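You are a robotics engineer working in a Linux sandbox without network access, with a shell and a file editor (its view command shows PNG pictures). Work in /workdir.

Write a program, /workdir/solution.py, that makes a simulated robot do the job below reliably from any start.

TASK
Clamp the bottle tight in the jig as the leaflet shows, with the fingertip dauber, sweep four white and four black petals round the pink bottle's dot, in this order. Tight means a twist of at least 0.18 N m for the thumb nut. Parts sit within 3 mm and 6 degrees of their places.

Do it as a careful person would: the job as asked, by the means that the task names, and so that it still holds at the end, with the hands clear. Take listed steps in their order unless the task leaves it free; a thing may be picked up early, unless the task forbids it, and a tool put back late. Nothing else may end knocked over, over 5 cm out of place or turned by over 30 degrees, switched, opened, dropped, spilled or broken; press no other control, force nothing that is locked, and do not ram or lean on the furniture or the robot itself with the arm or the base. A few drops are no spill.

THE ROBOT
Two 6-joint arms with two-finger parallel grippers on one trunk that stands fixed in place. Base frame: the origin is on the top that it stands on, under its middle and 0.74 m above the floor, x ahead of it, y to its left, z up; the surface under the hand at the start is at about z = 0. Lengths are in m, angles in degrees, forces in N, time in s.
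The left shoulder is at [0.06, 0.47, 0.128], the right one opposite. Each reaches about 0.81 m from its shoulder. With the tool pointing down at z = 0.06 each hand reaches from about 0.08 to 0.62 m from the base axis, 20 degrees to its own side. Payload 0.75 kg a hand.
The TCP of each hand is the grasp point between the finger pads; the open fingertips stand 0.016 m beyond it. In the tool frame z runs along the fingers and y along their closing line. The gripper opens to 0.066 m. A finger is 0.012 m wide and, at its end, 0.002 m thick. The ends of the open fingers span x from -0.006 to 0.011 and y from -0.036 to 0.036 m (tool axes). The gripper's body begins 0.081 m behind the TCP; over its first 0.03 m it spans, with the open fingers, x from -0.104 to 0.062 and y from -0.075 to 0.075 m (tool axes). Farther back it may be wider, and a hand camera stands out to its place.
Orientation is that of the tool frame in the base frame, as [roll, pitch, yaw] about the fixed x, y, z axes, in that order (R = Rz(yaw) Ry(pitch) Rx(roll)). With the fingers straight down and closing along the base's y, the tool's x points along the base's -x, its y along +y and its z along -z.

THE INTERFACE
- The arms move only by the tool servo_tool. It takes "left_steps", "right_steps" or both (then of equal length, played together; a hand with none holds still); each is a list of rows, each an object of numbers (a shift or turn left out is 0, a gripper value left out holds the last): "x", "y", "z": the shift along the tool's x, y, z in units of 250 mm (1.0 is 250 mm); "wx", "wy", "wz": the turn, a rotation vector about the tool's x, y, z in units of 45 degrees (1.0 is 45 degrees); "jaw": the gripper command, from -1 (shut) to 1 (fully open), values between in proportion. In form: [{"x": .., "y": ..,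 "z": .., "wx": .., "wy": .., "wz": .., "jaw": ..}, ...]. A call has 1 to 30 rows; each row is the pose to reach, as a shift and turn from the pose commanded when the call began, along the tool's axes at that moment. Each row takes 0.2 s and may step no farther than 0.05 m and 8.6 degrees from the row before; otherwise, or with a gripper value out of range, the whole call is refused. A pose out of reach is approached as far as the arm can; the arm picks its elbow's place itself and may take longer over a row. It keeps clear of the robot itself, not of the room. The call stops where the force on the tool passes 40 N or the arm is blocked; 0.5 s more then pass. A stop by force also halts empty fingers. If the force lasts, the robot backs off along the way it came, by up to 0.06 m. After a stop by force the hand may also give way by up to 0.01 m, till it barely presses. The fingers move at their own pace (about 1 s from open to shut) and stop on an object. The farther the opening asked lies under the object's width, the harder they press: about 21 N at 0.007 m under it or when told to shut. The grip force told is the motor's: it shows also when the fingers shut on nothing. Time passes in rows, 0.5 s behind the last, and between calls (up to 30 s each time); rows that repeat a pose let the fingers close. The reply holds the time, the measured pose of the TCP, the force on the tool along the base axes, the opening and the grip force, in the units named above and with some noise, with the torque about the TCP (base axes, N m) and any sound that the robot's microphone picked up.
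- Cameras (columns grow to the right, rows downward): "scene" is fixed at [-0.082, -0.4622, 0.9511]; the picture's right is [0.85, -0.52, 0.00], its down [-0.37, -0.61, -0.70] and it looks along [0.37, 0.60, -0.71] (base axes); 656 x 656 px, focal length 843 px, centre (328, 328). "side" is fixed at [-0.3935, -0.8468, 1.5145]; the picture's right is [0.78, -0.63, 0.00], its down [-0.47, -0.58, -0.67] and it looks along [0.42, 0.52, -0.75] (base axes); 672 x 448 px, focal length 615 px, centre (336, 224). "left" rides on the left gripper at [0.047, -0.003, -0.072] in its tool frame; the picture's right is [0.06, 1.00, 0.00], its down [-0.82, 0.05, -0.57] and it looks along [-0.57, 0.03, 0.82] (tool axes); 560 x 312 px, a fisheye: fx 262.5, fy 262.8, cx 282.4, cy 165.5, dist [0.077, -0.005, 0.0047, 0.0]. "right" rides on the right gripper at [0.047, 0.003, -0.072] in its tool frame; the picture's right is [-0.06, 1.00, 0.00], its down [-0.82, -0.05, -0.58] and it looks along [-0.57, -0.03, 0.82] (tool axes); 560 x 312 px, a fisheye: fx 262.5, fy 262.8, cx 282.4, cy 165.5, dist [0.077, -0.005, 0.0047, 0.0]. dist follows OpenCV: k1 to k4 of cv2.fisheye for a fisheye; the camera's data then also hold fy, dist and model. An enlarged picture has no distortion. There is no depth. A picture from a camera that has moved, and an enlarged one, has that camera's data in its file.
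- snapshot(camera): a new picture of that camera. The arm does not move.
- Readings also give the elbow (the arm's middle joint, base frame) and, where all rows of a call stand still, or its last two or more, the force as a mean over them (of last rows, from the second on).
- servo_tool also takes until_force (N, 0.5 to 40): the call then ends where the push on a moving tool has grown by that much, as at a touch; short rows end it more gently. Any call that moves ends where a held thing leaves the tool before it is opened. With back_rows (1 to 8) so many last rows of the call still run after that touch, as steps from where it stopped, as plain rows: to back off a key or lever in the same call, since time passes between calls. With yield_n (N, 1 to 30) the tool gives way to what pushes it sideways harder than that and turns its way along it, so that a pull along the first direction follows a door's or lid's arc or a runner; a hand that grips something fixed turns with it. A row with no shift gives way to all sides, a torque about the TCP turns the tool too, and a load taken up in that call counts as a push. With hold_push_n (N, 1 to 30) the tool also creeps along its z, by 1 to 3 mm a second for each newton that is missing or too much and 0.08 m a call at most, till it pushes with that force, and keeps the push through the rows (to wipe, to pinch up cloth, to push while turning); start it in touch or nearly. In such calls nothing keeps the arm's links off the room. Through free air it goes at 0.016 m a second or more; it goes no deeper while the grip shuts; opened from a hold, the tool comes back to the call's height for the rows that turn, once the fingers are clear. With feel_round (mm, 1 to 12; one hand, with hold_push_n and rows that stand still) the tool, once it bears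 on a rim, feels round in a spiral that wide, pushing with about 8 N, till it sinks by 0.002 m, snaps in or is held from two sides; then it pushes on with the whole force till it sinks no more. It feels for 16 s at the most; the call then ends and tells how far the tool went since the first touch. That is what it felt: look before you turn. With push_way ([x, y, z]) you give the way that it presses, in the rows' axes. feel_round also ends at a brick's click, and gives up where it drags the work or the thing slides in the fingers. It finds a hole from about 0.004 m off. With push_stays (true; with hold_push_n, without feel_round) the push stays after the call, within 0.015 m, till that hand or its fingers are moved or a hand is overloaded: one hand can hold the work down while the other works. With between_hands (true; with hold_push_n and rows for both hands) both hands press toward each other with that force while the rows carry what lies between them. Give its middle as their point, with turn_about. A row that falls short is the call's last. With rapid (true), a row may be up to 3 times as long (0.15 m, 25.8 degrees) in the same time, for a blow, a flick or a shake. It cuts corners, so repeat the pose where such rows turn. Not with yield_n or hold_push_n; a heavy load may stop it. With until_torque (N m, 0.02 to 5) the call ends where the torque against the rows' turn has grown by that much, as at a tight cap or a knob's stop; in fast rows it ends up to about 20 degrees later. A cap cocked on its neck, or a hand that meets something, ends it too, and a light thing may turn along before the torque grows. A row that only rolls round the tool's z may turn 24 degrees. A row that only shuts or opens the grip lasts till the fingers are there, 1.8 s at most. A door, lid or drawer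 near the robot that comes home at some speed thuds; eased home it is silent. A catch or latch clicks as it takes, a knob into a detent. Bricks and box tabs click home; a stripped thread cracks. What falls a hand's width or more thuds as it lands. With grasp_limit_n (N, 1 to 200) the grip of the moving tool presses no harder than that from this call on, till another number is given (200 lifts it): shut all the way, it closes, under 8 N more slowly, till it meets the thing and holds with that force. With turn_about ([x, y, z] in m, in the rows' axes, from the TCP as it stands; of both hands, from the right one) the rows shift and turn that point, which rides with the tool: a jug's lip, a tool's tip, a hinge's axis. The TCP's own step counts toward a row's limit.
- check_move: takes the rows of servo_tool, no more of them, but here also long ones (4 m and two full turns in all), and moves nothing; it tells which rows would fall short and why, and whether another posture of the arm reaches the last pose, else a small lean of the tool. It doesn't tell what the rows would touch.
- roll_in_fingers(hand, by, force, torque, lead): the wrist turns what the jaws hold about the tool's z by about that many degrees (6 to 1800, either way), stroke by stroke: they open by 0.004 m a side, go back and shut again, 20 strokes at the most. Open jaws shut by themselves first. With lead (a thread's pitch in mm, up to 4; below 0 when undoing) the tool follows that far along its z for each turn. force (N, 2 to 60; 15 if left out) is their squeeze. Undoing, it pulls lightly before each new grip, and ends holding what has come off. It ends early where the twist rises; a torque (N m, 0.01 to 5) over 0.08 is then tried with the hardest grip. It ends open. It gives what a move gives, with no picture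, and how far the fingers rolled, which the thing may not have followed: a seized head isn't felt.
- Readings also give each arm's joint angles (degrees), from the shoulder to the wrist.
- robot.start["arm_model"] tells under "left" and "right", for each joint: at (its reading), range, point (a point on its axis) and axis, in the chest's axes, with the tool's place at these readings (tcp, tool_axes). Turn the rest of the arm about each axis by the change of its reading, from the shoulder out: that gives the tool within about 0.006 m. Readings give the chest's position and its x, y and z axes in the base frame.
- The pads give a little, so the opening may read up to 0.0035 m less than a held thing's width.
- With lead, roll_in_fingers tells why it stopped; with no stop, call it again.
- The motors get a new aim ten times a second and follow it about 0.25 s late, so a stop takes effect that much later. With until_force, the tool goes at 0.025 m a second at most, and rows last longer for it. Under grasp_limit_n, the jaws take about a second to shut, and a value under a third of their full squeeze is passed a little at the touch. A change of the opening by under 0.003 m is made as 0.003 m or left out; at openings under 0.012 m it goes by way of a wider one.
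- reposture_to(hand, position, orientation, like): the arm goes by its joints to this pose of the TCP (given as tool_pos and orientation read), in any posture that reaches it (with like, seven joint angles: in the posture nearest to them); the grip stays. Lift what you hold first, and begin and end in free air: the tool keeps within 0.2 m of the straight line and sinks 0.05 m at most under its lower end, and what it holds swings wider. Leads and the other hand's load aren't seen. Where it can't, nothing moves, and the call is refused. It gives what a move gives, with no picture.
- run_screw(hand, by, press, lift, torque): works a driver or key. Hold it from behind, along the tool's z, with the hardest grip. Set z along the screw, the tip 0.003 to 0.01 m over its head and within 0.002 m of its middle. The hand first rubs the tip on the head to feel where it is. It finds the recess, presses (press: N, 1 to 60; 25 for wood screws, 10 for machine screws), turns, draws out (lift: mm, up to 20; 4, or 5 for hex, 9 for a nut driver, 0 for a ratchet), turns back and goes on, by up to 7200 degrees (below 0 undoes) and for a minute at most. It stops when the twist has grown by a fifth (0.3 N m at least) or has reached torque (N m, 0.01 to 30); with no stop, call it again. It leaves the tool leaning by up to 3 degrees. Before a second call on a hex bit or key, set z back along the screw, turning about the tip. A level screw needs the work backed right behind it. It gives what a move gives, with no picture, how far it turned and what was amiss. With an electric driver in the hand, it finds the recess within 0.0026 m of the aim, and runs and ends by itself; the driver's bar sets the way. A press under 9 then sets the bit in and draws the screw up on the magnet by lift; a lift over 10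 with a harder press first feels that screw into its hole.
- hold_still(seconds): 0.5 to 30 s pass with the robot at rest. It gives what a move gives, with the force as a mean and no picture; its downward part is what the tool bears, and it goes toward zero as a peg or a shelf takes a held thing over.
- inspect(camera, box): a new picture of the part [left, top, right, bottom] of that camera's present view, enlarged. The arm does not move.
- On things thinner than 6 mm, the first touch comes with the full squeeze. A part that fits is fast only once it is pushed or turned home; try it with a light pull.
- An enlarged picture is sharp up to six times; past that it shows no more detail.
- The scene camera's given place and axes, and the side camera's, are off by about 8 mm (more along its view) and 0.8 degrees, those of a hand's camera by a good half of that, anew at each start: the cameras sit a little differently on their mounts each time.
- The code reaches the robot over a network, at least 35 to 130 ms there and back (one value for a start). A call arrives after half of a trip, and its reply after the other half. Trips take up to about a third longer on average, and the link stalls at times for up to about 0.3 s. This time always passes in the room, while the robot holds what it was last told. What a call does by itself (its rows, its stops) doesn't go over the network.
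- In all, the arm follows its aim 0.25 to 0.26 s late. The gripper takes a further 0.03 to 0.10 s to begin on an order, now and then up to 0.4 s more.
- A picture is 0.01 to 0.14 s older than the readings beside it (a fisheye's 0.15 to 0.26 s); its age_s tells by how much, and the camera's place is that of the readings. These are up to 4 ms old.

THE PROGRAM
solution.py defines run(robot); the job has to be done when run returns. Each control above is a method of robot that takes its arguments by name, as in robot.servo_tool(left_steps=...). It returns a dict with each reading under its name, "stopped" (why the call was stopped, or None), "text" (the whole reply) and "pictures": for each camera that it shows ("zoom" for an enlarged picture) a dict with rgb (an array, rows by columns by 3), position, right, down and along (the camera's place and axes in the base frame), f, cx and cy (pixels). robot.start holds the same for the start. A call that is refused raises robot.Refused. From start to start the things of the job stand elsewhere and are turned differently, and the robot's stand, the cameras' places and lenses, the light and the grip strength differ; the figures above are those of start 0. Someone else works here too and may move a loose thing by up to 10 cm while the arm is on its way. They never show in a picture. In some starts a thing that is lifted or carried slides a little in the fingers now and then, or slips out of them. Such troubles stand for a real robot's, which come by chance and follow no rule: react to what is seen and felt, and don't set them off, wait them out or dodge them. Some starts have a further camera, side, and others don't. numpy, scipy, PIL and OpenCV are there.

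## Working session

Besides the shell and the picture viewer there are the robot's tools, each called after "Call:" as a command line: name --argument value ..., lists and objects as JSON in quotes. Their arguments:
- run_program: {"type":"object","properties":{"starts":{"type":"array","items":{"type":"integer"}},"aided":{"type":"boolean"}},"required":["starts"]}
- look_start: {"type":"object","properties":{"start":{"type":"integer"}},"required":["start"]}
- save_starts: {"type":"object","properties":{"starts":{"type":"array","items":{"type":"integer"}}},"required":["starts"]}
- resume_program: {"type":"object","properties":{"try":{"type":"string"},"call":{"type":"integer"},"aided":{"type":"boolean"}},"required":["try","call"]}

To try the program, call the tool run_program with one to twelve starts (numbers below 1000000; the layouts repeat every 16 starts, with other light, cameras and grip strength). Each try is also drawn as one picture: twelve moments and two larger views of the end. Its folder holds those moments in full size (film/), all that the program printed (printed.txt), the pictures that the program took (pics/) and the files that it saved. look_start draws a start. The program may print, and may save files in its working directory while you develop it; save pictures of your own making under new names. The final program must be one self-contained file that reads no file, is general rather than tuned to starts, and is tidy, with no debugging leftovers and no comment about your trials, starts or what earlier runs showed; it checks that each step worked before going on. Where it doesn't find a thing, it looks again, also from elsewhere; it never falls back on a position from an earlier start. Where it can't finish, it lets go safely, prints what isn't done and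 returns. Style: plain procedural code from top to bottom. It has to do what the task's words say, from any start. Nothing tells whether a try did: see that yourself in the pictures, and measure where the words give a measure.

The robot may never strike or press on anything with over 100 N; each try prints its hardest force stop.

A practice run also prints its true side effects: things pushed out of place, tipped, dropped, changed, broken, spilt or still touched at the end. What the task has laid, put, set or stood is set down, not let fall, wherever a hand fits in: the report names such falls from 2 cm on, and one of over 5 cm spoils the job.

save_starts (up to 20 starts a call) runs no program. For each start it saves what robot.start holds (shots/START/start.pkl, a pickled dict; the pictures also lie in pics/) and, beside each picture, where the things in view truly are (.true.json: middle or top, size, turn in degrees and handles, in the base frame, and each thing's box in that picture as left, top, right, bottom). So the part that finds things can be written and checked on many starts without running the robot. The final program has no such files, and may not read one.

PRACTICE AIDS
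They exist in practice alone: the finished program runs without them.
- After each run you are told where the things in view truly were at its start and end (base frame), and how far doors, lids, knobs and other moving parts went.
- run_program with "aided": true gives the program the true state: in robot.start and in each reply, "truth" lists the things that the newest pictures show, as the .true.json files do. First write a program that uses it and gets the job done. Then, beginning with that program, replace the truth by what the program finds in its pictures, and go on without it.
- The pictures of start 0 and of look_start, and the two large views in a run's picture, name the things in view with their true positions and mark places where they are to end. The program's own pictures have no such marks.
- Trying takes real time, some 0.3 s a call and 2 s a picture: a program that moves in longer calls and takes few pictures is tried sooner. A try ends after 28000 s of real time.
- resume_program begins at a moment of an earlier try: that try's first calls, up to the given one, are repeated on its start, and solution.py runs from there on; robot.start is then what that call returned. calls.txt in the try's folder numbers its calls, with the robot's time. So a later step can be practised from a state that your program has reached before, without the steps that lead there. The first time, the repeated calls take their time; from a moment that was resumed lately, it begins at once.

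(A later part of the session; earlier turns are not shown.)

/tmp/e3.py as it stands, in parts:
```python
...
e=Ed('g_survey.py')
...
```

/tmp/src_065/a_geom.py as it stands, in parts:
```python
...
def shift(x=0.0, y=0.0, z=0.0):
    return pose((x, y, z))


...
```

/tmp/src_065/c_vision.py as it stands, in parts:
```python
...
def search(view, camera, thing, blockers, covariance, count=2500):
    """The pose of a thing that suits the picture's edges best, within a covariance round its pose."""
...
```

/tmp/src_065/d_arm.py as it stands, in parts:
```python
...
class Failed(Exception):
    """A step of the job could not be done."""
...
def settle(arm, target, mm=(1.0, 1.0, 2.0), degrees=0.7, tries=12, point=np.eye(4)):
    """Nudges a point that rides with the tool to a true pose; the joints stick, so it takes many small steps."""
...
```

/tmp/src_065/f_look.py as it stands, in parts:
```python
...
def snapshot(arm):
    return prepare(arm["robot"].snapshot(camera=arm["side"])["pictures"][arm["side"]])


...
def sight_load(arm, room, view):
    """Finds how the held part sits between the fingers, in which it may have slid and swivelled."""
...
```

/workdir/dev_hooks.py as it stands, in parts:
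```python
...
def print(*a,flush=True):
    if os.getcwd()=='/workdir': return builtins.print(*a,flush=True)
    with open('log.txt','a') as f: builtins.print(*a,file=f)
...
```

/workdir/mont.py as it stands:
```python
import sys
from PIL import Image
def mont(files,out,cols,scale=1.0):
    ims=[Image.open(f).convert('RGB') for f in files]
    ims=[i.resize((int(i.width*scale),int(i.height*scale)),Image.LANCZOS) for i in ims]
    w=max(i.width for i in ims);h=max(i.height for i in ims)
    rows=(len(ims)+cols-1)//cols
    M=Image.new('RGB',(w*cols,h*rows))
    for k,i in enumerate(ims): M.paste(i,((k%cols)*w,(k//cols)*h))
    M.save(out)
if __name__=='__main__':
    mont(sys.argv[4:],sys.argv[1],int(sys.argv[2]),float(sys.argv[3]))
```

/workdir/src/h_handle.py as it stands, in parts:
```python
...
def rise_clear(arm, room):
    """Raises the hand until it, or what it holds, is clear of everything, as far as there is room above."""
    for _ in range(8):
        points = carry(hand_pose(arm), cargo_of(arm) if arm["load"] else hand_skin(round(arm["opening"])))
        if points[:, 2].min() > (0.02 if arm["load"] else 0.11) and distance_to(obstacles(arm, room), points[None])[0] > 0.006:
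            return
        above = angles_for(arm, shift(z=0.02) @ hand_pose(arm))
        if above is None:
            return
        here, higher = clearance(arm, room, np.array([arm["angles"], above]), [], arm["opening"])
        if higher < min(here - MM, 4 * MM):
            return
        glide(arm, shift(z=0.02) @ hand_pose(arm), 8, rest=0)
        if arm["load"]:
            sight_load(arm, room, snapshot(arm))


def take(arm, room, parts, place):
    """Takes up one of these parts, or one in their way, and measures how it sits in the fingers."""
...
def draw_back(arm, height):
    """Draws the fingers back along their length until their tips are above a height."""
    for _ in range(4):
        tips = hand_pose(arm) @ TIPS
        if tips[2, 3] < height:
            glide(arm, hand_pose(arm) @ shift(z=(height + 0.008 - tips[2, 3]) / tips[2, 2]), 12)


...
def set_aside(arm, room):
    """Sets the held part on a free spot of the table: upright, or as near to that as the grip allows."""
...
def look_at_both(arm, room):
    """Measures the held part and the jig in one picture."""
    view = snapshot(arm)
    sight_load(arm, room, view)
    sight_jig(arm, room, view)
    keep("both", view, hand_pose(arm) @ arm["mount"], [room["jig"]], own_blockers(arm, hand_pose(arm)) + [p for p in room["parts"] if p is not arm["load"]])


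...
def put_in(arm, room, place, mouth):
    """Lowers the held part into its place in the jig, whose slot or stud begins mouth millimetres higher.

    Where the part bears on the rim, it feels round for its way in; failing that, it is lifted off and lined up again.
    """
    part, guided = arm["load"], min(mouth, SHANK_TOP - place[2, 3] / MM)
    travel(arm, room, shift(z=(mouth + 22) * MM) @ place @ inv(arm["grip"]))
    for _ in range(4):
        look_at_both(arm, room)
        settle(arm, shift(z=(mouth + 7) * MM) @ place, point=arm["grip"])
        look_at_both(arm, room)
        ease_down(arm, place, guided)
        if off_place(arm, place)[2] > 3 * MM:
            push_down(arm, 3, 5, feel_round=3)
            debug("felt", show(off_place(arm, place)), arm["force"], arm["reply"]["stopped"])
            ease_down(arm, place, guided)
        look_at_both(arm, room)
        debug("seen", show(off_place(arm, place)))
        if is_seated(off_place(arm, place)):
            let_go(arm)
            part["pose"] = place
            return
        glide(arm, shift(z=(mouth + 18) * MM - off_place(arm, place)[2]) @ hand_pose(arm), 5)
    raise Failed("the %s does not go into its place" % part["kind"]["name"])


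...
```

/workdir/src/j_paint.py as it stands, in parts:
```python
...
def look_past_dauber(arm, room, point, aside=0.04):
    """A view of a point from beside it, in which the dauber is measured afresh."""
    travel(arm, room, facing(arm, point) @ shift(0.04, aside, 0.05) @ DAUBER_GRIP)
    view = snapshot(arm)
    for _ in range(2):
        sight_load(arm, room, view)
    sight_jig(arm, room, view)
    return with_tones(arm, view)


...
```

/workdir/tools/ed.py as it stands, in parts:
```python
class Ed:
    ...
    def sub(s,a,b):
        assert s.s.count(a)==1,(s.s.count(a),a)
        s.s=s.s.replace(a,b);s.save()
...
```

```bash
cd /workdir; cat > /tmp/t35.py <<'E'
import re,glob,sys
for f in sorted(sum([glob.glob('/workdir/runs/%s_start*/log.txt'%r) for r in sys.argv[1:]],[])):
    t=open(f).read()
    if '===== 1 calib' not in t: continue
    for blk in t.split('===== ')[1:]:
        head=blk.split('\n')[0]
        if 'fit_part' in head and blk.count('\nseen')>1:
            print(f.split('/')[-2],head[:50]);print('\n'.join('    '+l[:100] for l in blk.split('\n') if l.startswith(('eased','felt','seen'))))
E
python3 /tmp/t35.py 046 052 053 065 | grep -v "start5[45]" | head -120
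```

```text
046_start17 14 fit_part thumb nut (-36, 90, 113) 10 attempt 0 
    eased 32 [ 0.    1.    2.7   0.03 -0.05 -0.24] [-2.3 -4.2  9.6]
    seen [-1.59  0.79  0.55  1.74  6.01  0.09]
    eased 27 [ 0.26  0.27  1.67  0.09 -0.07 -0.18] [-2.2  0.3 10.9]
    seen [-0.66  0.34  1.32  0.19  2.47 -0.37]
046_start22 9 fit_part end stop (0, -154, 6.0) 12 attempt 0 ca
    eased 2 [-1.33 -2.25 14.77 -0.35 -0.78  0.05] [  4.9 -12.    8.6]
    felt [-10.89   0.65  11.48   0.72   0.29  -0.36] [-0.79 -1.01  5.99] None
    eased 8 [ 3.1  -1.02  4.59 -0.46 -0.26  0.14] [ 0.2 -2.3  8.9]
    seen [-11.34   0.69   9.27   0.96  15.75   0.31]
    eased 9 [ 0.8   0.94  0.75 -0.44 -0.4  -0.08] [  6.2 -13.8  10.2]
    seen [ 1.77  0.74  1.41 -0.71 -2.12 -0.48]
046_start27 9 fit_part end stop (0, -154, 6.0) 12 attempt 0 ca
    eased 43 [0.53 0.42 1.65 0.34 0.06 0.12] [ 3.  -4.  10.7]
    seen [ 2.59  0.78  1.95  0.69 -2.02  0.13]
    eased 10 [-0.07 -0.47 13.25  0.15  0.1  -0.04] [  6.  -14.4  10.1]
    felt [2.76 0.56 1.95 0.5  0.27 0.23] [ 0.46 -1.17  5.81] stopped in row 5 (left hand): it sank and b
    eased 14 [1.85 1.96 1.83 0.61 0.37 0.34] [-2.4  2.1  9.4]
    seen [ 0.77  1.    1.48 -0.3  -0.59 -0.6 ]
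052_start7 13 fit_part end stop (0, -154, 6.0) 12 attempt 1 c
    eased 25 [-0.52  0.05 13.83 -0.02 -0.    0.07] [  5.7 -11.2  10.6]
    felt [ 6.77  1.78  7.84 -0.01 -0.3  -0.23] [ 1.26 -2.76  5.12] stopped in row 5 (left hand): it sank
    eased 6 [ 1.85  1.34  8.14  0.27  0.22 -0.13] [  2.2 -12.6  10.4]
    seen [-2.17  0.14  9.86 -0.74  5.84 -0.02]
    eased 20 [-0.12  0.72  1.93  0.35  0.14  0.18] [  6.3 -14.2   8.8]
    seen [-0.3   0.75  1.54  0.22 -0.49 -0.05]
053_start32 13 fit_part clamp bar (0, 90, 92) 31 attempt 0 cal
    eased 7 [-0.58  0.02 34.02  0.05  0.16  0.07] [ 2.7 -1.  11. ]
    felt [ 0.41  1.13 13.28  0.11  0.1  -0.03] [ 0.9  -1.    5.63] stopped in row 5 (left hand): it sank
    eased 21 [ 0.55  1.1  13.18  0.21 -0.09 -0.02] [ 1.9 -8.3  8.5]
    seen [ 0.9   0.25 11.26  0.28 -0.5   0.21]
    eased 35 [-0.2  -0.17 11.39  0.01 -0.11  0.15] [ 1.8 -3.4 10.5]
    felt [ 1.33  0.88  1.35 -0.14  0.74 -1.05] [0.88 1.87 5.81] stopped in row 5 (left hand): it sank an
    eased 2 [ 1.34  0.91  1.37 -0.14  0.74 -1.06] [ 1.5 -1.9  9.5]
    seen [ 0.82  0.92  1.47  0.34 -1.07 -0.27]
053_start39 9 fit_part end stop (0, -154, 6.0) 12 attempt 0 ca
    eased 42 [ 0.19  0.61 11.89  0.06 -0.02 -0.16] [ 2.5 -8.4  8.8]
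    felt [ 8.03  0.4   4.14  0.28 -0.52 -1.06] [-0.78 -1.64  5.64] stopped in row 5 (left hand): it sank
    eased 11 [ 1.96  1.09  5.6   0.59 -0.72 -0.76] [-2.   1.4  8.6]
    seen [-2.55  0.5   7.82  0.13  6.02 -0.92]
    eased 20 [ 0.8   1.1   0.16  0.52  0.1  -0.32] [  5.7 -11.3  10.3]
    seen [ 0.45  0.19  0.49  0.34 -0.44 -0.35]
065_start45 14 fit_part end stop (0, -154, 6.0) 12 attempt 0 c
    eased [-0.45  0.66  0.13  0.36  0.13 -0.23] [  5.4 -10.2   8.9]
    seen [ 2.7   0.11  1.06 -0.16 -3.03 -0.51]
    eased [-0.87  0.92  0.34  0.6   0.65 -0.  ] [ 3.9 -8.5 10.4]
    seen [ 1.74 -0.16  1.06 -0.44 -2.5  -0.11]
065_start45 19 fit_part thumb nut (-36, 90, 113) 10 attempt 0 
    eased [-0.52  0.25  0.67 -0.02  0.2  -0.2 ] [ 10.6 -19.    8.5]
    seen [-1.4   0.34  1.33 -0.08  5.16 -0.19]
    eased [-0.59  0.39 -1.29 -0.02  0.14  0.01] [ 2.1 -6.1 11.5]
    seen [-0.55  0.52 -1.65 -0.01 -2.09 -0.01]
065_start49 10 fit_part end stop (0, 154, 6.0) 12 attempt 0 ca
    eased [-0.54  0.34  1.64  0.23 -0.06 -0.02] [-1.8  0.9 11.6]
    seen [ 3.05 -0.28  1.23 -0.16 -3.19  0.1 ]
    eased [-0.85 -0.38 12.01  0.24 -0.04 -0.09] [-0.9  1.5  8.1]
    felt [ 1.4  -0.15  0.46  0.47 -1.52 -0.29] [ 0.99 -0.53  5.3 ] stopped in row 5 (left hand): it sank
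    eased [ 0.57  0.53  0.26  0.56 -1.12 -0.29] [-0.2  0.4 13.4]
    seen [ 1.88 -0.01  0.2  -0.26 -2.25 -0.12]
    eased [ 0.36  1.3  12.84  0.27  0.09 -0.01] [  4.4 -10.1  12.2]
    felt [ 7.28  1.89  6.13  2.07  0.2  -0.25] [ 0.38 -1.86  6.54] stopped in row 5 (left hand): it sank
    eased [ 0.89  1.7   7.55  0.68  0.17 -0.33] [ 3.7 -9.3 12.9]
    seen [-5.04  2.02 10.24  0.25  9.19 -0.25]
    eased [-0.81 -0.69 14.8  -0.04  0.19  0.11] [  8.8 -15.4   8.4]
    felt [-8.42  1.22 10.26  0.44  1.06  1.56] [ 0.68 -1.81  5.82] None
    eased [-8.44  1.11 10.15  0.45  1.07  1.36] [  4.6 -13.3  10.3]
    seen [-10.57   1.3   12.06   0.24   5.09   1.48]
    eased [ 4.82  0.76  8.01 -0.72 -0.47 -0.84] [-5.4  6.1  8.1]
    felt [ 3.95  0.39  7.36 -0.69 -0.16 -1.32] [-4.37  4.08  3.62] None
    eased [ 3.73  0.62  7.45 -0.71 -0.16 -1.06] [-6.   4.   9.6]
    seen [ 2.85  1.02  7.1  -1.01  4.65 -0.87]
    eased [ -0.53 -18.16  15.16   1.29   4.62   0.1 ] [ 1.3 -3.1  4.8]
    felt [ -7.67 -25.14  13.47   1.34   4.9    0.38] [ 1.28 -1.03  6.53] None
    eased [ -8.01 -23.06  12.97   1.31   4.33   0.31] [-0.9  3.7  8.5]
    seen [ -5.45 -21.82  13.64   1.64   0.63   0.26]
    eased [ 0.93 -0.51 13.9  -0.19 -0.16  0.37] [-0.9  4.2  8.1]
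    felt [ 0.54 -0.15 13.09 -0.08 -0.16  1.22] [-0.33  0.69  6.17] None
    eased [ 0.54  0.04 13.13  0.19 -0.16 -0.35] [  1.5 -10.3   8.5]
    seen [ 0.51  0.22 13.59  0.35 -0.24 -0.19]
    eased [ 0.47 -0.31 13.65 -0.03 -0.1   0.04] [-1.2 -2.5  8.7]
    felt [ 0.34 -2.01 13.05 -0.88 -0.09 -0.17] [-0.5   0.93  6.21] None
    eased [-0.82  0.62 13.16  0.22 -0.01  0.  ] [-2.   4.1  9.4]
    seen [-0.07  0.92 13.44  0.35 -0.76  0.21]
    eased [ 0.17 -0.02 13.54 -0.16  0.04  0.38] [-0.3 -0.4 11.5]
    felt [-0.77  3.37  1.55 -0.1   0.3  -0.68] [ 0.53 -0.37  5.77] stopped in row 5 (left hand): it sank
    eased [ 0.29  1.32  0.76  0.57 -0.01 -0.69] [-8.1 21.9  9.6]
    seen [-0.15 -0.31  1.88  0.19  0.48 -0.09]
    eased [ 4.24  2.03  7.31 -0.32 -0.18 -0.94] [-8.4  9.6  9.4]
    felt [ 3.26  0.52  3.66  0.78 -0.23 -1.85] [-1.6   0.53  6.36] stopped in row 5 (left hand): it sank
    eased [ 1.4   2.09  3.27  1.08 -0.01 -0.76] [ 2.7 -7.1 12.1]
    seen [-8.67  0.9   8.95  0.26 15.62 -0.18]
    eased [ 2.06  0.6   9.7  -0.13 -0.06 -0.09] [  4.4 -10.3  11.2]
    felt [ 6.1  -0.62  4.92  0.3   0.97  0.83] [-0.12 -0.34  6.12] stopped in row 5 (left hand): it sank
    eased [1.27 1.24 4.71 0.99 0.9  0.68] [ 3.7 -6.4 12.2]
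    seen [-1.26  0.6   6.55  0.3   9.05  0.04]
    eased [  2.19 -16.86  14.19   0.89   2.21   0.22] [ 5.9 -6.2  8.8]
    felt [  2.95 -17.63  13.64   0.76   2.13   3.67] [-0.71  1.88  5.83] None
    eased [  3.67 -16.39  13.32   0.37   1.38   1.49] [ 5.4 -4.   8.9]
    seen [  1.8  -16.56  13.97   0.21   2.71   1.79]
    eased [  7.42 -16.92  14.01   0.04   2.77   0.83] [-0.3  0.1  0.2]
    felt [  6.09 -14.63  13.63   1.05   2.93   0.66] [-0.14  0.66  5.88] None
    eased [  6.14 -13.81  13.34   1.07   2.53   1.06] [ 0.1 -1.6  8.9]
    seen [  5.43 -13.63  14.31   0.85   3.57   0.96]
    eased [ 1.42  0.76  9.42 -0.    0.01 -0.16] [-3.3  1.7 11.7]
    felt [ 7.67  0.13  2.83 -0.16 -0.7  -0.37] [-1.04 -1.05  6.29] stopped in row 5 (left hand): it sank
    eased [ 7.75  0.46  2.82 -0.24 -1.01 -0.37] [-10.7   6.6   8.2]
    seen [-2.17  0.24  6.42 -0.09 13.35 -0.14]
    eased [-0.28 -0.13 11.41  0.16 -0.12  0.2 ] [ 0.1 -0.1 10.2]
    felt [ 6.15  0.17  5.36 -0.3  -0.44  0.68] [ 0.1  -1.46  6.21] None
    eased [ 6.73  0.46  4.97 -0.28 -0.84  0.38] [-12.2   5.6  10.2]
    seen [ 4.2   0.04  6.61 -0.75  5.2   0.32]
    eased [-0.14  0.05 10.54 -0.03  0.03 -0.01] [-0.4  0.2  9.5]
    felt [ 5.99 -0.29  5.36  0.03 -0.96 -0.41] [-0.65 -1.11  6.3 ] None
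    eased [ 5.86 -0.29  5.48 -0.15 -1.27 -0.39] [-13.5   2.8  10.4]
    seen [-11.5   -0.34   9.83  -0.54  18.2   -0.82]
    eased [-0.87  0.8  17.88  0.47  0.05  0.21] [ 6.  -2.9  9.2]
    felt [-10.11   1.21  13.17   1.9    1.01   3.41] [ 0.32 -1.    5.97] None
    eased [-3.13  0.12 13.85  0.09  0.12  0.28] [ 8.3 -3.5  8.1]
    seen [ 3.76 -0.24  9.78  0.01 -5.05 -0.11]
065_start57 9 fit_part end stop (0, -154, 6.0) 12 attempt 0 ca
```

```bash
cd /workdir; cat > /tmp/t36.py <<'E'
import re,glob,sys,numpy as np
np.set_printoptions(precision=2,suppress=True,linewidth=200)
D={}
for f in sorted(sum([glob.glob('/workdir/runs/%s_start*/log.txt'%r) for r in sys.argv[1:]],[])):
    t=open(f).read()
    if '===== 1 calib' not in t: continue
    for blk in t.split('===== ')[1:]:
        head=blk.split('\n')[0]
        if 'fit_part' in head and blk.count('\nseen'):
            name=re.search(r'fit_part (.*?) \((.*?),(.*?),',head);key=name.group(1)+name.group(3)
            v=lambda w:np.array(re.search(r'\n'+w+r'[^\[]*\[(.*?)\]',blk).group(1).split(),float) if '\n'+w in blk else None
            D.setdefault(key,[]).append((f.split('/')[-2],v('eased'),v('felt'),v('seen')))
for k,L in D.items():
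    ok=np.array([l[3] for l in L if l[2] is None]);e=np.array([l[1] for l in L if l[2] is None])
    print(k,len(L),'direct',len(ok),'\n   seen mean',ok.mean(0),'sd',ok.std(0),'\n   eased',e.mean(0),'sd',e.std(0))
    if 'stop' in k:
        for l in L:
            if l[2] is not None: print('     ',l[0],l[1],l[2],l[3])
E
python3 /tmp/t36.py 046 052 053 065
```

```text
saddle -105 41 direct 39 
   seen mean [-0.57  0.28  0.42 -0.    0.19 -0.01] sd [0.39 0.36 0.34 0.32 0.3  0.14] 
   eased [-0.3   0.4   0.55  0.09  0.04  0.01] sd [0.31 0.34 0.57 0.23 0.18 0.13]
saddle -15 40 direct 37 
   seen mean [-0.32  0.34  0.34  0.02 -0.18 -0.05] sd [0.56 0.31 0.33 0.31 0.78 0.14] 
   eased [-0.31  0.31  0.36  0.03  0.07 -0.02] sd [0.34 0.3  0.62 0.25 0.17 0.14]
end stop -154 42 direct 31 
   seen mean [ 0.64  0.37  1.76  0.08 -0.68 -0.17] sd [1.17 0.4  0.3  0.36 0.99 0.15] 
   eased [-0.1   0.55  1.55  0.32  0.11 -0.04] sd [0.38 0.42 0.41 0.26 0.16 0.14]
      046_start16 [ 0.12  0.57  3.88 -0.03  0.08  0.03] [-1.84  2.89  3.11 -0.74  0.77 -0.33] [-1.05  0.32  1.96 -2.77  0.35 -0.24]
      046_start21 [-0.27  0.91 13.08  0.19 -0.06  0.06] [-0.77  0.5   1.54  0.19  0.14  0.22] [ 1.72 -0.02  1.56 -0.8  -2.06 -0.11]
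      046_start22 [-1.33 -2.25 14.77 -0.35 -0.78  0.05] [-10.89   0.65  11.48   0.72   0.29  -0.36] [-11.34   0.69   9.27   0.96  15.75   0.31]
      046_start27 [0.53 0.42 1.65 0.34 0.06 0.12] [2.76 0.56 1.95 0.5  0.27 0.23] [ 2.59  0.78  1.95  0.69 -2.02  0.13]
      052_start7 [-0.52  0.05 13.83 -0.02 -0.    0.07] [ 6.77  1.78  7.84 -0.01 -0.3  -0.23] [-2.17  0.14  9.86 -0.74  5.84 -0.02]
      053_start36 [-0.66  0.71 12.79  0.18  0.07  0.08] [-0.18  0.22  1.8   0.38  0.07 -0.09] [-0.82  0.62  1.87  0.05  0.09 -0.15]
      053_start39 [ 0.19  0.61 11.89  0.06 -0.02 -0.16] [ 8.03  0.4   4.14  0.28 -0.52 -1.06] [-2.55  0.5   7.82  0.13  6.02 -0.92]
      065_start54 [ 0.36  1.3  12.84  0.27  0.09 -0.01] [ 7.28  1.89  6.13  2.07  0.2  -0.25] [-5.04  2.02 10.24  0.25  9.19 -0.25]
      065_start54 [ 0.93 -0.51 13.9  -0.19 -0.16  0.37] [ 0.54 -0.15 13.09 -0.08 -0.16  1.22] [ 0.51  0.22 13.59  0.35 -0.24 -0.19]
      065_start55 [ 4.24  2.03  7.31 -0.32 -0.18 -0.94] [ 3.26  0.52  3.66  0.78 -0.23 -1.85] [-8.67  0.9   8.95  0.26 15.62 -0.18]
      065_start57 [ 0.02  0.52 11.12  0.06  0.09  0.07] [ 5.49  0.34  4.53  1.96  0.51 -1.13] [-4.51  2.72  8.53  0.46 12.06 -0.73]
end stop 154 40 direct 28 
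   seen mean [ 0.06  0.27  0.59  0.16 -0.52 -0.15] sd [1.07 0.27 0.37 0.32 0.89 0.17] 
   eased [-0.56  0.28  0.99  0.13  0.1   0.  ] sd [0.45 0.26 0.4  0.15 0.18 0.15]
      046_start16 [-0.81  0.51 13.3  -0.    0.11 -0.15] [-0.39  0.13  2.38  0.25  0.54 -0.12] [-0.59  0.22  0.54 -0.39 -0.3  -0.14]
      046_start22 [-0.53  0.87 11.79  0.09  0.23 -0.19] [-0.47  1.11  3.08 -0.26 -0.54 -0.07] [-0.86  0.07  0.28 -0.95 -0.28 -0.17]
      046_start27 [-1.03  0.33 10.98 -0.04  0.25 -0.18] [-0.88  0.18  0.18  0.33  0.7   0.03] [ 0.62  0.68 -0.13  0.49 -1.53 -0.24]
      053_start30 [-1.01  0.56 12.18  0.06  0.15 -0.24] [-0.37  0.38  1.64  0.21  0.52 -0.13] [-1.01  0.48  0.57 -0.02  0.52 -0.2 ]
      053_start31 [-1.22  0.37 13.36 -0.03  0.29  0.15] [ 0.11 -0.06  1.96  0.17  0.38 -0.05] [-0.79 -0.74  0.27 -0.06  0.7  -0.28]
      053_start33 [ 0.02  0.57 11.72  0.15 -0.11  0.02] [-1.06  1.37  0.83 -0.58  0.57  0.05] [-0.64 -0.01 -0.18 -1.7  -0.33 -0.28]
      053_start35 [-0.19 -0.27 11.73 -0.13  0.08  0.19] [-0.23  0.59  0.68 -0.36 -0.21 -0.05] [-0.67  0.39  0.39 -0.49 -0.35 -0.25]
      053_start37 [-0.58 -0.02 12.32 -0.08  0.14 -0.04] [ 0.02 -0.31  1.09  0.08  0.27  0.22] [ 1.57 -0.69  1.17 -0.38 -1.92 -0.18]
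      053_start39 [ 0.89  1.39 11.83 -0.08  0.06  0.1 ] [ 2.19  1.06  2.67  0.1   0.57 -0.11] [ 1.55  0.49  1.3   0.01  1.33 -0.03]
      065_start49 [-0.54  0.34  1.64  0.23 -0.06 -0.02] [ 1.4  -0.15  0.46  0.47 -1.52 -0.29] [ 3.05 -0.28  1.23 -0.16 -3.19  0.1 ]
      065_start55 [ 1.42  0.76  9.42 -0.    0.01 -0.16] [ 7.67  0.13  2.83 -0.16 -0.7  -0.37] [-2.17  0.24  6.42 -0.09 13.35 -0.14]
      065_start56 [-0.69  0.16 11.49 -0.06  0.15  0.24] [ 1.54  0.59  1.02 -0.3  -0.22 -0.12] [ 0.01  0.31  1.14 -0.46  1.23  0.01]
neck rest 90 39 direct 24 
   seen mean [-0.34  0.3   0.31 -0.06 -0.01  0.12] sd [0.79 0.48 0.34 0.26 0.22 0.28] 
   eased [-0.27  0.16  0.05  0.05  0.12  0.11] sd [0.69 0.59 0.63 0.36 0.24 0.25]
clamp bar 90 38 direct 26 
   seen mean [-0.26  0.1   0.6   0.08 -0.3   0.01] sd [0.49 0.43 0.32 0.25 0.42 0.16] 
   eased [-0.25 -0.02  0.46  0.04  0.03 -0.02] sd [0.52 0.46 0.44 0.21 0.22 0.21]
thumb nut 90 74 direct 65 
   seen mean [-0.72 -0.09  0.28  0.01 -0.49  0.04] sd [0.46 0.39 0.75 0.43 2.37 0.18] 
   eased [-0.37 -0.05  0.52 -0.01  0.08  0.01] sd [0.38 0.42 0.81 0.1  0.14 0.14]
```

```bash
cd /workdir; python3 - <<'E'
import sys; sys.path.insert(0,'tools')
from ed import Ed
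e=Ed('h_handle.py')
e.sub('''    Where the part bears on the rim, it feels round for its way in; failing that, it is lifted off and lined up again.
''','''    Where the part bears on the rim, it feels round for its way in; failing that, it is lifted off and lined up again.
    Each miss turns it in the fingers, so after two it is set aside, to be taken anew.
''')
e.sub('''    for _ in range(4):
        look_at_both(arm, room)
        settle(arm, shift(z=(mouth + 7)''','''    for _ in range(2):
        look_at_both(arm, room)
        settle(arm, shift(z=(mouth + 7)''')
e.sub('''    raise Failed("the %s does not go into its place" % part["kind"]["name"])
''','''    sight_load(arm, room, snapshot(arm))
    set_aside(arm, room)
    raise Failed("the %s does not go into its place" % part["kind"]["name"])
''')
E
sed -n '/^===== 6 /,/^===== 13 /p' runs/065_start45/log.txt | grep -v "jig match\|located" | cut -c1-170; cat src/i_nuts.py
```

```text
===== 6 find_loose    attempt 0 call 81 t 168.6
    bottle [154.89  -8.03  40.    -0.    -0.   -90.09] peak 0.88 score 1.00
    end stop [ 156.24  275.18    4.     -0.     -0.   -179.68] peak 0.74 score 1.10
    end stop [ 156.05  376.55    4.     -0.     -0.   -179.46] peak 0.69 score 1.14
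    saddle [ 81.74 150.07   0.    -0.    -0.   -93.79] peak 0.79 score 0.96
    saddle [-164.85   76.25    0.     -0.      0.     73.97] peak 0.79 score 0.93
    clamp bar [ -5.71 427.5    0.    -0.     0.   -58.58] peak 0.82 score 1.08
    neck rest [-47.6  323.7    0.     0.     0.   167.18] peak 0.75 score 1.02
    thumb nut [177.2  178.86   0.    -0.     0.    64.99] peak 0.74 score 0.80
    thumb nut [218.6  427.61   0.     0.     0.   121.76] peak 0.52 score 0.62
    thumb nut [-124.5   321.74    0.     -0.     -0.    -94.55] peak 0.31 score 0.07
    thumb nut [334.74 525.71   0.    -0.     0.    11.21] peak 0.30 score 0.08
    thumb nut [ -3.53 522.63   0.    -0.     0.   -14.11] peak 0.27 score 0.01
    thumb nut [ -83.33 -195.09    0.     -0.      0.    105.82] peak 0.23 score 0.02
    thumb nut [330.65 525.65   0.    -0.     0.    -0.69] peak 0.19 score 0.08
    thumb nut [  96.11 -114.48    0.      0.      0.    124.4 ] peak 0.18 score -0.06
===== 7 fit_part saddle (0, -105, 6.0) 12 attempt 0 call 81 t 168.6
grasp [ 81.74 150.07 -93.79] 1.3 180 (0, 0, 0)
grasp [-164.85   76.25   73.97] 1.0 0 (0, 0, 0)
way with 1 vias; gaps [20. 20. 20.]
saddle match 0.99 of 218 [-0.74 -0.56 -1.49  0.01  0.17  0.98]
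   [k001]
saddle match 0.96 of 218 [ 0.01 -0.14  0.97 -0.02  0.08 -0.01]
   [k002]
settled [ 0.69  0.17  0.49 -0.2  -0.21 -0.49]
closed 10.9 25.4
load match 0.92 of 196 [-0.53  0.02 -1.46 -0.39  0.11 -0.13]
   [k003]
load match 0.97 of 196 [-0.13  0.    0.09 -0.16 -0.54 -0.39]
   [k004]
fetched 0.6916490471461176 [ 0.   -0.01 -1.  ] [-21.47  -0.01  38.52]
load match 0.68 of 102 [ -3.41  -0.18 -18.29   0.72  41.34  -0.67]
   [k005]
   [k006]
Trouble: the left arm stopped in row 2 (left hand): the force on the tool passed its limit at 40 N (the readings are from after the stop)
way with 1 vias; gaps [20. 20. 20.]
    bottle [154.51  -7.28  40.    -0.    -0.   -90.13] peak 0.88 score 0.96
    end stop [ 154.82  275.31    4.     -0.     -0.   -179.12] peak 0.73 score 0.76
    end stop [ 155.31  375.52    4.     -0.     -0.   -179.14] peak 0.70 score 0.80
    saddle [ -97.7  -105.81    0.     -0.      0.      1.57] peak 0.82 score 0.82
    clamp bar [ -5.7  427.56   0.     0.     0.   121.42] peak 0.82 score 0.93
    neck rest [-47.72 322.85   0.    -0.     0.   -12.94] peak 0.75 score 0.83
    thumb nut [177.35 178.86   0.    -0.     0.    95.2 ] peak 0.74 score 0.77
    thumb nut [ 218.34  428.22    0.     -0.     -0.   -152.78] peak 0.49 score 0.70
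    thumb nut [ -6.33 514.06   3.67  47.09 -20.75 122.01] peak 0.30 score -0.16
    thumb nut [-125.12  322.1    17.    110.07 -142.43    0.  ] peak 0.26 score 0.33
    thumb nut [336.37 512.69  11.84 -38.42 -73.48 -39.94] peak 0.25 score 0.05
    thumb nut [-177.44  268.53   17.    -45.02 -174.28    0.  ] peak 0.18 score 0.28
    thumb nut [212.99 530.48  10.26  36.32 -39.09  93.91] peak 0.16 score -0.11
    thumb nut [  72.38  521.88   17.    103.83 -147.04    0.  ] peak 0.16 score -0.20
===== 8 fit_part saddle (0, -105, 6.0) 12 attempt 1 call 126 t 269.8
saddle match 0.62 of 171 [ 4.12 -0.16 -6.88 -0.1   0.3   0.56]
   [k007]
saddle match 0.60 of 195 [ 4.9  -0.27 -3.56 -0.67 -0.44  1.15]
   [k008]
saddle match 0.76 of 176 [16.51  0.34 -1.5   0.69  0.65 -0.21]
   [k009]
grasp [ -16.51 -105.34  179.78] 1.8 180 (0, 0, 0)
grasp [ -97.7  -105.81    1.57] 12.8 180 (0, 0, 0)
saddle match 0.67 of 192 [-8.65 -0.69 -0.54  0.31  0.05 -0.14]
   [k010]
saddle match 0.63 of 193 [ 0.06  0.79 -0.63  0.55  0.32 -0.4 ]
   [k011]
Trouble: the saddle is not where it was
    bottle [154.59  -7.83  40.    -0.    -0.   -90.07] peak 0.88 score 0.97
    end stop [ 155.5   275.28    4.     -0.     -0.   -179.32] peak 0.73 score 0.79
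    end stop [ 155.03  375.95    4.     -0.     -0.   -179.38] peak 0.70 score 0.82
    saddle [ -98.05 -105.65    0.     -0.      0.      1.83] peak 0.83 score 0.75
    saddle [ 81.43 149.31   0.    -0.    -0.   -93.28] peak 0.79 score 0.82
    clamp bar [ -5.99 428.68   0.     0.     0.   121.67] peak 0.82 score 0.87
    neck rest [-47.64 323.05   0.     0.     0.   166.74] peak 0.74 score 0.83
    thumb nut [177.43 178.77   0.    -0.     0.   -41.03] peak 0.73 score 0.78
    thumb nut [ 218.67  428.29    0.     -0.     -0.   -154.41] peak 0.51 score 0.70
    thumb nut [-124.88  322.29   17.    130.79  123.67   -0.  ] peak 0.34 score 0.35
    thumb nut [  3.99 505.17   4.95 -47.64 -47.91 -77.23] peak 0.33 score -0.12
    thumb nut [323.41 528.13  15.39 100.28 -56.28  96.45] peak 0.24 score 0.06
    thumb nut [-175.87  268.73   17.    165.89   69.86   -0.  ] peak 0.21 score 0.28
    thumb nut [  7.48 506.17   3.31 -41.43 -46.28 -78.  ] peak 0.20 score -0.11
    thumb nut [ 349.42  439.93   11.31  -60.57  -11.09 -149.34] peak 0.17 score 0.39
===== 9 fit_part saddle (0, -105, 6.0) 12 attempt 2 call 167 t 365.1
grasp [ -25.15 -106.01   -0.35] 1.4 180 (0, 0, 0)
grasp [ 81.43 149.31 -93.28] 5.5 180 (1, -10, 0)
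saddle match 0.52 of 208 [-5.2  -0.61 -0.87  0.13  0.02  0.02]
   [k012]
saddle match 0.68 of 210 [-2.94  0.98 -5.79  2.83 -4.05  0.67]
   [k013]
grasp [ -22.15 -107.04 -179.56] 2.9 0 (1, 0, 0)
grasp [ 81.43 149.31  86.72] 13.3 0 (0, 0, 0)
saddle match 0.70 of 196 [-0.68 -0.23 -0.4   0.02  0.02  0.49]
   [k014]
saddle match 0.54 of 191 [ 0.69 -0.22 -1.64 -0.06 -0.06  0.13]
   [k015]
Trouble: the saddle is not where it was
    bottle [154.48  -7.51  40.    -0.    -0.   -90.07] peak 0.88 score 0.97
    end stop [154.67 275.3    4.    -0.     0.     1.45] peak 0.73 score 0.77
    end stop [155.21 375.75   4.     0.     0.   179.63] peak 0.70 score 0.81
    saddle [ -98.06 -105.77    0.     -0.      0.      2.8 ] peak 0.82 score 0.78
    clamp bar [ -6.22 428.97   0.    -0.     0.   -58.93] peak 0.82 score 0.95
    neck rest [-47.68 323.37   0.     0.     0.   166.78] peak 0.74 score 0.83
    thumb nut [177.67 178.92   0.     0.     0.   155.  ] peak 0.73 score 0.79
    thumb nut [ 218.27  428.18    0.     -0.     -0.   -154.05] peak 0.52 score 0.70
    thumb nut [ -8.44 517.19   4.81  55.2  -26.5  115.  ] peak 0.35 score -0.13
    thumb nut [-125.2   321.93   17.    132.29  122.06   -0.  ] peak 0.32 score 0.34
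    thumb nut [316.96 522.52  21.84 100.98 -53.26  96.12] peak 0.26 score 0.06
    thumb nut [ -3.15 530.91   2.97  58.24 -27.03 137.01] peak 0.18 score -0.05
    thumb nut [ 349.83  441.55   11.15  -58.98  -12.2  -146.79] peak 0.17 score 0.39
    thumb nut [  -3.43  522.97   17.    -20.04 -178.88    0.  ] peak 0.16 score -0.06
===== 10 fit_part saddle (0, -105, 6.0) 12 attempt 3 call 202 t 449.7
grasp [ -21.5  -106.83 -179.07] 4.0 180 (1, 0, 0)
grasp [ -98.06 -105.77    2.8 ] 13.1 180 (0, 0, 0)
saddle match 0.76 of 167 [-8.03  0.29  1.6  -0.02  0.07 -0.42]
   [k016]
saddle match 0.63 of 166 [-0.16  0.09 -0.31  0.62  0.07 -0.33]
   [k017]
Trouble: the saddle is not where it was
    bottle [154.85  -6.1   40.    -0.    -0.   -90.08] peak 0.88 score 0.98
    end stop [ 154.71  275.24    4.     -0.     -0.   -179.97] peak 0.73 score 0.78
    end stop [ 154.88  375.76    4.     -0.     -0.   -179.61] peak 0.70 score 0.80
    saddle [ -97.64 -106.61    0.     -0.     -0.   -178.63] peak 0.83 score 0.72
    saddle [ 81.76 150.11   0.    -0.     0.    86.58] peak 0.79 score 0.83
    clamp bar [ -5.88 428.     0.     0.     0.   121.4 ] peak 0.82 score 0.95
    neck rest [-47.62 323.02   0.    -0.     0.   -12.92] peak 0.75 score 0.82
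    thumb nut [ 177.52  179.23    0.     -0.     -0.   -141.72] peak 0.74 score 0.78
    thumb nut [ 218.75  429.04    0.     -0.     -0.   -174.26] peak 0.51 score 0.71
    thumb nut [ -5.5  518.07   1.6   46.63 -30.02 116.32] peak 0.34 score -0.15
    thumb nut [-124.31  321.35   17.    132.08  122.29   -0.  ] peak 0.29 score 0.34
    thumb nut [330.9  508.75  13.82 -39.02 -76.88 -40.66] peak 0.25 score 0.07
    thumb nut [-176.59  268.7    17.    166.4    68.63   -0.  ] peak 0.24 score 0.32
    thumb nut [ 349.86  440.7    12.1   -59.39  -11.83 -146.81] peak 0.19 score 0.37
    thumb nut [  65.65  521.83   17.     91.14 -155.22    0.  ] peak 0.17 score -0.19
===== 11 fit_part saddle (0, -105, 6.0) 12 attempt 4 call 235 t 530.5
grasp [ -29.42 -106.55    0.36] 2.9 180 (1, 0, 0)
grasp [ 81.76 150.11  86.58] 4.6 0 (1, 0, 0)
saddle match 0.59 of 198 [-7.2  -0.42 -0.79 -0.13 -0.18  0.66]
   [k018]
saddle match 0.69 of 212 [-5.94 -2.03  0.33 -3.12 -1.08 -0.18]
   [k019]
grasp [ -23.49 -104.47 -179.8 ] 2.9 0 (1, 0, 0)
grasp [ 81.76 150.11  86.58] 14.3 0 (0, 0, 0)
saddle match 0.62 of 205 [-0.81  0.75  1.51 -0.07 -0.09 -0.89]
   [k020]
saddle match 0.70 of 233 [ 2.98  2.09  5.59  2.42 -1.79  0.23]
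   [k021]
grasp [ -26.02 -106.56 -179.3 ] 1.4 0 (0, 0, 0)
grasp [ 81.76 150.11  86.58] 13.1 0 (0, 0, 0)
saddle match 0.60 of 220 [-0.72 -0.14  1.03  0.22  0.04  0.35]
   [k022]
saddle match 0.67 of 236 [ 1.81  0.42  3.56  1.12 -1.94  0.19]
   [k023]
Trouble: the saddle is not where it was
    bottle [155.25  -7.69  40.    -0.    -0.   -90.09] peak 0.88 score 0.96
    end stop [ 154.82  275.08    4.     -0.     -0.   -179.56] peak 0.73 score 0.80
    end stop [155.33 376.03   4.     0.     0.   179.38] peak 0.70 score 0.81
    saddle [ -98.49 -106.19    0.     -0.      0.      2.52] peak 0.82 score 0.78
    saddle [ 81.33 150.15   0.    -0.     0.    85.85] peak 0.79 score 0.83
    clamp bar [ -5.77 428.46   0.    -0.     0.   -58.07] peak 0.82 score 0.95
    neck rest [-47.66 323.08   0.    -0.     0.   -13.06] peak 0.74 score 0.82
    thumb nut [177.54 178.58   0.     0.     0.   138.13] peak 0.73 score 0.77
    thumb nut [ 219.03  429.07    0.     -0.     -0.   -174.27] peak 0.52 score 0.72
    thumb nut [  4.52 506.81   2.83 -44.27 -46.62 -69.55] peak 0.34 score -0.14
    thumb nut [-124.26  322.13   17.    131.34  123.08   -0.  ] peak 0.29 score 0.35
    thumb nut [334.55 512.12  14.08 -37.71 -76.86 -39.81] peak 0.23 score 0.04
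    thumb nut [   4.8   523.13   17.    -26.6  -178.02    0.  ] peak 0.18 score -0.07
    thumb nut [ -2.52 516.73   0.32  52.9  -27.33 138.41] peak 0.17 score -0.13
    thumb nut [ 349.02  438.67   12.03  -57.06  -14.46 -143.43] peak 0.17 score 0.39
===== 12 fit_part saddle (0, -105, 6.0) 12 attempt 5 call 268 t 618.7
grasp [ 81.33 150.15  85.85] 1.3 0 (0, 0, 0)
grasp [ -98.49 -106.19    2.52] 1.5 180 (0, 0, 0)
saddle match 1.00 of 219 [-0.72 -0.95 -1.16  0.02  0.08  0.42]
   [k024]
saddle match 0.96 of 218 [ 0.18  0.54  0.04  0.05 -0.11  0.02]
   [k025]
settled [ 0.57  0.58 -0.52 -0.22 -0.01 -0.3 ]
closed 10.9 25.1
load match 0.95 of 193 [-0.04  0.48 -0.68  0.18  0.08 -0.09]
   [k026]
load match 0.96 of 192 [-0.19 -0.03  0.15 -0.31 -0.25 -0.13]
   [k027]
load match 0.95 of 192 [-0.05 -0.02  0.    0.11  0.07  0.05]
   [k028]
fetched 0.6954643493543804 [ 0.  0. -1.] [-20.98  -0.34  40.46]
way with 2 vias; gaps [20.   13.93 20.   18.49]
load match 0.86 of 193 [-0.67  0.02  0.87 -0.18 -0.61 -0.18]
   [k029]
   [k030]
load match 0.91 of 193 [ 0.91  0.01 -1.36 -0.09  0.41  0.01]
   [k031]
   [k032]
eased [-0.09  0.03  0.26  0.34  0.15  0.19] [ 0.2 -0.7  8.7]
load match 0.90 of 170 [-0.58 -0.09  0.53  0.17 -0.95 -0.13]
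   [k033]
   [k034]
seen [-1.42  0.32  0.03  0.47  1.01  0.33]
saddle match 0.93 of 201 [-0.09  0.51 -0.15  0.5   0.04  0.26]
   [k035]
SEATED saddle [-0.09  0.51 -0.15  0.5   0.04  0.26]
===== 13 fit_part saddle (0, -15, 6.0) 12 attempt 0 call 313 t 702.6

# ---------------------------------------------------------------- the thumb nuts

WRIST_END = 160.0      # degrees either way; the last joint's angle falls as the tool turns clockwise
NUT_SEAT = 106.0
TIGHT, FIRM = 0.25, 0.32      # twists as read, in N m: the wrist's own friction adds about 0.05 to the nut's


def roll(arm, degrees, **options):
    """Turns the tool about its own axis, clockwise as seen from behind."""
    count = int(abs(degrees) / 23) + 1
    return play(arm, [{"wz": float(degrees * k / count / 45)} for k in range(1, count + 1)], **options)


def twist(arm):
    return -arm["read"][:3, 2] @ arm["reply"][arm["side"] + "_moment"]


def over_nut(arm, nut, off_axis=0.0):
    """The upright tool, turned as it is now, with its fingertips beside a nut's rim."""
    turned_nut = pose(nut["pose"][:3, 3]) @ turn("z", heading(hand_pose(arm)))
    return turned_nut @ grip_pose(3.9 - off_axis, 5.5, 0)


def regrip(arm, room, nut, wrist, off_axis=0.0):
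    """Opens the fingers round a nut on its stud, turns the wrist back to this angle and takes hold again."""
    set_opening(arm, 42, 2)
    settle(arm, over_nut(arm, nut), (2, 2, 2), 1.5)
    roll(arm, arm["angles"][5] - wrist)
    height = nut["pose"][2, 3]
    if not sight_part(arm, room, nut, snapshot(arm), 2, 0):
        raise Failed("the thumb nut is not seen on its stud")
    nut["pose"][2, 3] = (2 * height + nut["pose"][2, 3]) / 3
    settle(arm, over_nut(arm, nut, off_axis), (1, 1, 1.2), 1.0)
    set_opening(arm, 0, 2)
    if not 23 < arm["opening"] < 31:
        raise Failed("the fingers missed the thumb nut")


def come_to_nut(arm, room, nut):
    set_opening(arm, 42, 2)
    tool = min((nut["pose"] @ turn("z", yaw) @ grip_pose(3.9, 5.5, 0) for yaw in yaws_of(nut)),
               key=lambda T: crampedness(arm, room, obstacles(arm, room, nut), T, 42))
    travel(arm, room, shift(z=0.04) @ tool)
    view = snapshot(arm)
    sight_jig(arm, room, view)
    if not sight_part(arm, room, nut, view, 2, 0):
        raise Failed("the thumb nut is not seen on its stud")
    settle(arm, shift(z=0.02) @ over_nut(arm, nut), (1.5, 1.5, 4), 1.0)
    glide(arm, over_nut(arm, nut), 8)


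def run_down(arm, room, nut):
    """Turns a nut down its stud, stroke by stroke, until it bears on the clamp bar."""
    for _ in range(14):
        regrip(arm, room, nut, WRIST_END)
        stopped = roll(arm, arm["angles"][5] + WRIST_END, hold_push_n=3, until_torque=0.08)["stopped"]
        lower = nut["pose"][2, 3] - 1.25 * MM * (WRIST_END - arm["angles"][5]) / 360
        nut["pose"][2, 3] = max(lower, (NUT_SEAT - 0.5) * MM)
        debug("stroke to", arm["angles"][5], stopped, lower / MM, arm["reply"]["t"]);truth(arm["robot"], "nut")
        if stopped and lower < (NUT_SEAT + 3) * MM:
            return
    raise Failed("a thumb nut does not run down its stud")


def tighten(arm, room, nut):
    """Turns a nut on in small steps until the twist is firm, or is tight and the fingers give."""
    for attempt in range(4):
        regrip(arm, room, nut, float(np.clip(arm["angles"][5], -90, WRIST_END)), 2.5)
        twists = [0.0]
        while len(twists) < 12 and np.mean(twists[-2:]) < FIRM:
            roll(arm, 3 if twists[-1] > 0.12 else 5)
            twists.append(twist(arm))
        debug("twists", np.array(twists));truth(arm["robot"], "nut")
        if np.convolve(twists, [0.5, 0.5]).max() >= (TIGHT if attempt else FIRM):
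            return
    raise Failed("a thumb nut does not get tight")


def fasten(arm, room, nut):
    """Runs a nut down its stud, unless it is down already, and tightens it."""
    come_to_nut(arm, room, nut)
    if not nut.get("down"):
        run_down(arm, room, nut)
        nut["down"] = True
    tighten(arm, room, nut)
    set_opening(arm, 42, 2)
    draw_back(arm, (STUD_TOP + 25) * MM)
```

```bash
cd /workdir/runs/065_start45; python3 ../../mont.py /tmp/a.png 3 0.55 k004* k005* k006* k007* k009* k010* k011* k013* k020*; sed -n '/^===== 21 /,/^===== 30 /p' log.txt | grep -v "jig match\|located\|^    [a-z]" | cut -c1-150; sed -n 120,132p calls.txt | cut -c1-200; grep -n "" calls.txt | sed -n 98,112p | cut -c1-220
```

```text
===== 21 fit_part thumb nut (36, 90, 113) 10 attempt 0 call 922 t 1433.2
grasp [177.54 178.58  78.13] 3.7 0 (0, 10, 0)
way with 1 vias; gaps [20. 20. 20.]
thumb nut match 0.99 of 90 [ 0.77 -0.02  1.4   0.02  0.15  0.01]
   [k138]
thumb nut match 0.84 of 90 [-0.69  0.2  -3.14 -0.   -0.05  0.  ]
   [k139]
settled [ 0.8   0.58  1.22 -0.01  0.27 -0.13]
closed 26.2 25.2
load match 0.80 of 79 [ 0.91  0.26 -1.68  0.06 -2.02 -0.03]
   [k140]
load match 0.92 of 76 [-0.63 -0.17  0.75 -0.02 -0.91  0.01]
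   [k141]
load match 0.91 of 78 [ 0.15 -0.05 -0.22 -0.36 -0.45 -0.07]
   [k142]
fetched 1.4179539281828253 [ 0.24 -0.01 -0.97] [ 1.18 -0.52 18.72]
way with 1 vias; gaps [20. 20. 20.]
load match 0.78 of 81 [-0.25  0.21  0.44 -0.01  0.15 -0.03]
   [k143]
   [k144]
load match 0.83 of 83 [-0.41  0.3   0.48  0.31 -0.62  0.03]
   [k145]
   [k146]
eased [-0.21 -0.38 -0.38 -0.02  0.06  0.09] [ 8.7 -2.9 11.3]
load match 0.84 of 77 [-1.76 -0.09  0.14  0.17 -7.57  0.05]
   [k147]
   [k148]
seen [-2.46  0.37 -1.5  -0.19  7.72  0.21]
load match 0.73 of 55 [-5.86 -0.05  7.86 -0.   -0.6   0.02]
   [k149]
   [k150]
Trouble: the left arm stopped in row 2 (left hand): the held thing left the tool
===== 22 fit_part thumb nut (36, 90, 113) 10 attempt 1 call 1001 t 1529.6
thumb nut match 0.91 of 91 [-0.65  0.27 -0.53  0.06  0.19  0.  ]
   [k151]
SEATED thumb nut [-0.65  0.27 -0.53  0.06  0.19  0.  ]
===== 23 fasten  attempt 0 call 1003 t 1533.4
thumb nut match 0.91 of 91 [-0.28 -0.34 -0.68  0.01  0.08 -0.  ]
   [k152]
thumb nut match 0.96 of 90 [ 1.29 -0.77  1.75 -0.01  0.27 -0.  ]
   [k153]
stroke to -159.6 None 111.26554687796728 1555.9
thumb nut match 0.94 of 90 [ 0.26  0.17  0.34  0.01  0.12 -0.  ]
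   [k154]
stroke to -159.9 None 110.26862358622107 1568.9
thumb nut match 0.97 of 90 [-0.44 -0.12  0.9   0.02  0.13  0.  ]
   [k155]
stroke to -159.4 None 109.4605344701998 1580.2
thumb nut match 0.92 of 90 [0.06 0.   0.5  0.01 0.08 0.  ]
   [k156]
stroke to -159.6 None 108.51802659327282 1596.3
thumb nut match 0.96 of 90 [ 0.22  0.02 -0.41 -0.01  0.01 -0.  ]
   [k157]
stroke to -159.4 None 107.2697454532739 1610.7
thumb nut match 0.97 of 90 [ 0.03 -0.4   0.17 -0.01  0.03 -0.  ]
   [k158]
stroke to -159.4 None 106.21651126389759 1624.5
thumb nut match 0.97 of 90 [-0.2   0.23  0.53  0.07  0.07  0.  ]
   [k159]
stroke to -65.3 stopped in row 12 (left hand): the torque grew by the amount asked; the commanded pose is now the measured one 105.61223958871737 1640
thumb nut match 0.87 of 90 [-0.8   0.96 -0.1  -0.06 -0.09 -0.  ]
   [k160]
twists [0.   0.4  0.49]
===== 24 fasten  attempt 0 call 1079 t 1651.3
thumb nut match 0.65 of 91 [-0.06 -0.94 -0.31 -0.02  0.02 -0.  ]
   [k161]
Trouble: the thumb nut is not seen on its stud
===== 25 fasten  attempt 1 call 1104 t 1688.8
thumb nut match 0.64 of 91 [ 0.07 -0.83 -0.11  0.02  0.    0.  ]
   [k162]
Trouble: the thumb nut is not seen on its stud
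===== 26 fasten  attempt 2 call 1130 t 1727.0
thumb nut match 0.65 of 91 [-0.03 -0.96 -0.29 -0.05  0.01 -0.  ]
   [k163]
Trouble: the thumb nut is not seen on its stud
===== 27 fasten  attempt 3 call 1156 t 1765.8
thumb nut match 0.63 of 91 [-0.27 -1.05 -0.71 -0.03  0.04 -0.  ]
   [k164]
Trouble: the thumb nut is not seen on its stud
===== 28 fasten  attempt 4 call 1182 t 1804.9
thumb nut match 0.62 of 91 [-0.06 -0.75  0.    0.04  0.05  0.  ]
   [k165]
Trouble: the thumb nut is not seen on its stud
===== 29 fasten  attempt 5 call 1208 t 1844.0
thumb nut match 0.83 of 88 [-0.7  -1.56 -1.56 -0.01  0.01 -0.  ]
   [k166]
thumb nut match 0.84 of 86 [ 0.1  -0.58  0.21  0.11 -0.09  0.  ]
   [k167]
twists [0.   0.14 0.08 0.01 0.26 0.38]
===== 30 go_home attempt 0 call 1228 t 1866.9
120 262.6 s snapshot
121 264.6 s servo_tool
122 264.6 s snapshot
123 266.4 s servo_tool
124 266.5 s snapshot
125 269.8 s servo_tool
126 269.9 s snapshot
127 306.1 s servo_tool
128 306.2 s snapshot
129 308.6 s servo_tool
130 308.7 s snapshot
131 311.2 s servo_tool
132 311.3 s snapshot
98:98 229.5 s servo_tool
99:99 231.1 s hold_still
100:100 232.7 s servo_tool
101:101 234.5 s servo_tool
102:102 236.0 s servo_tool
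103:103 237.4 s servo_tool
104:104 238.8 s servo_tool
105:105 240.2 s servo_tool
106:106 244.0 s servo_tool
107:107 246.4 s servo_tool
108:108 246.5 s snapshot
109:109 248.5 s servo_tool
110:110 248.6 s snapshot
111:111 250.5 s servo_tool
112:112 250.6 s snapshot
```

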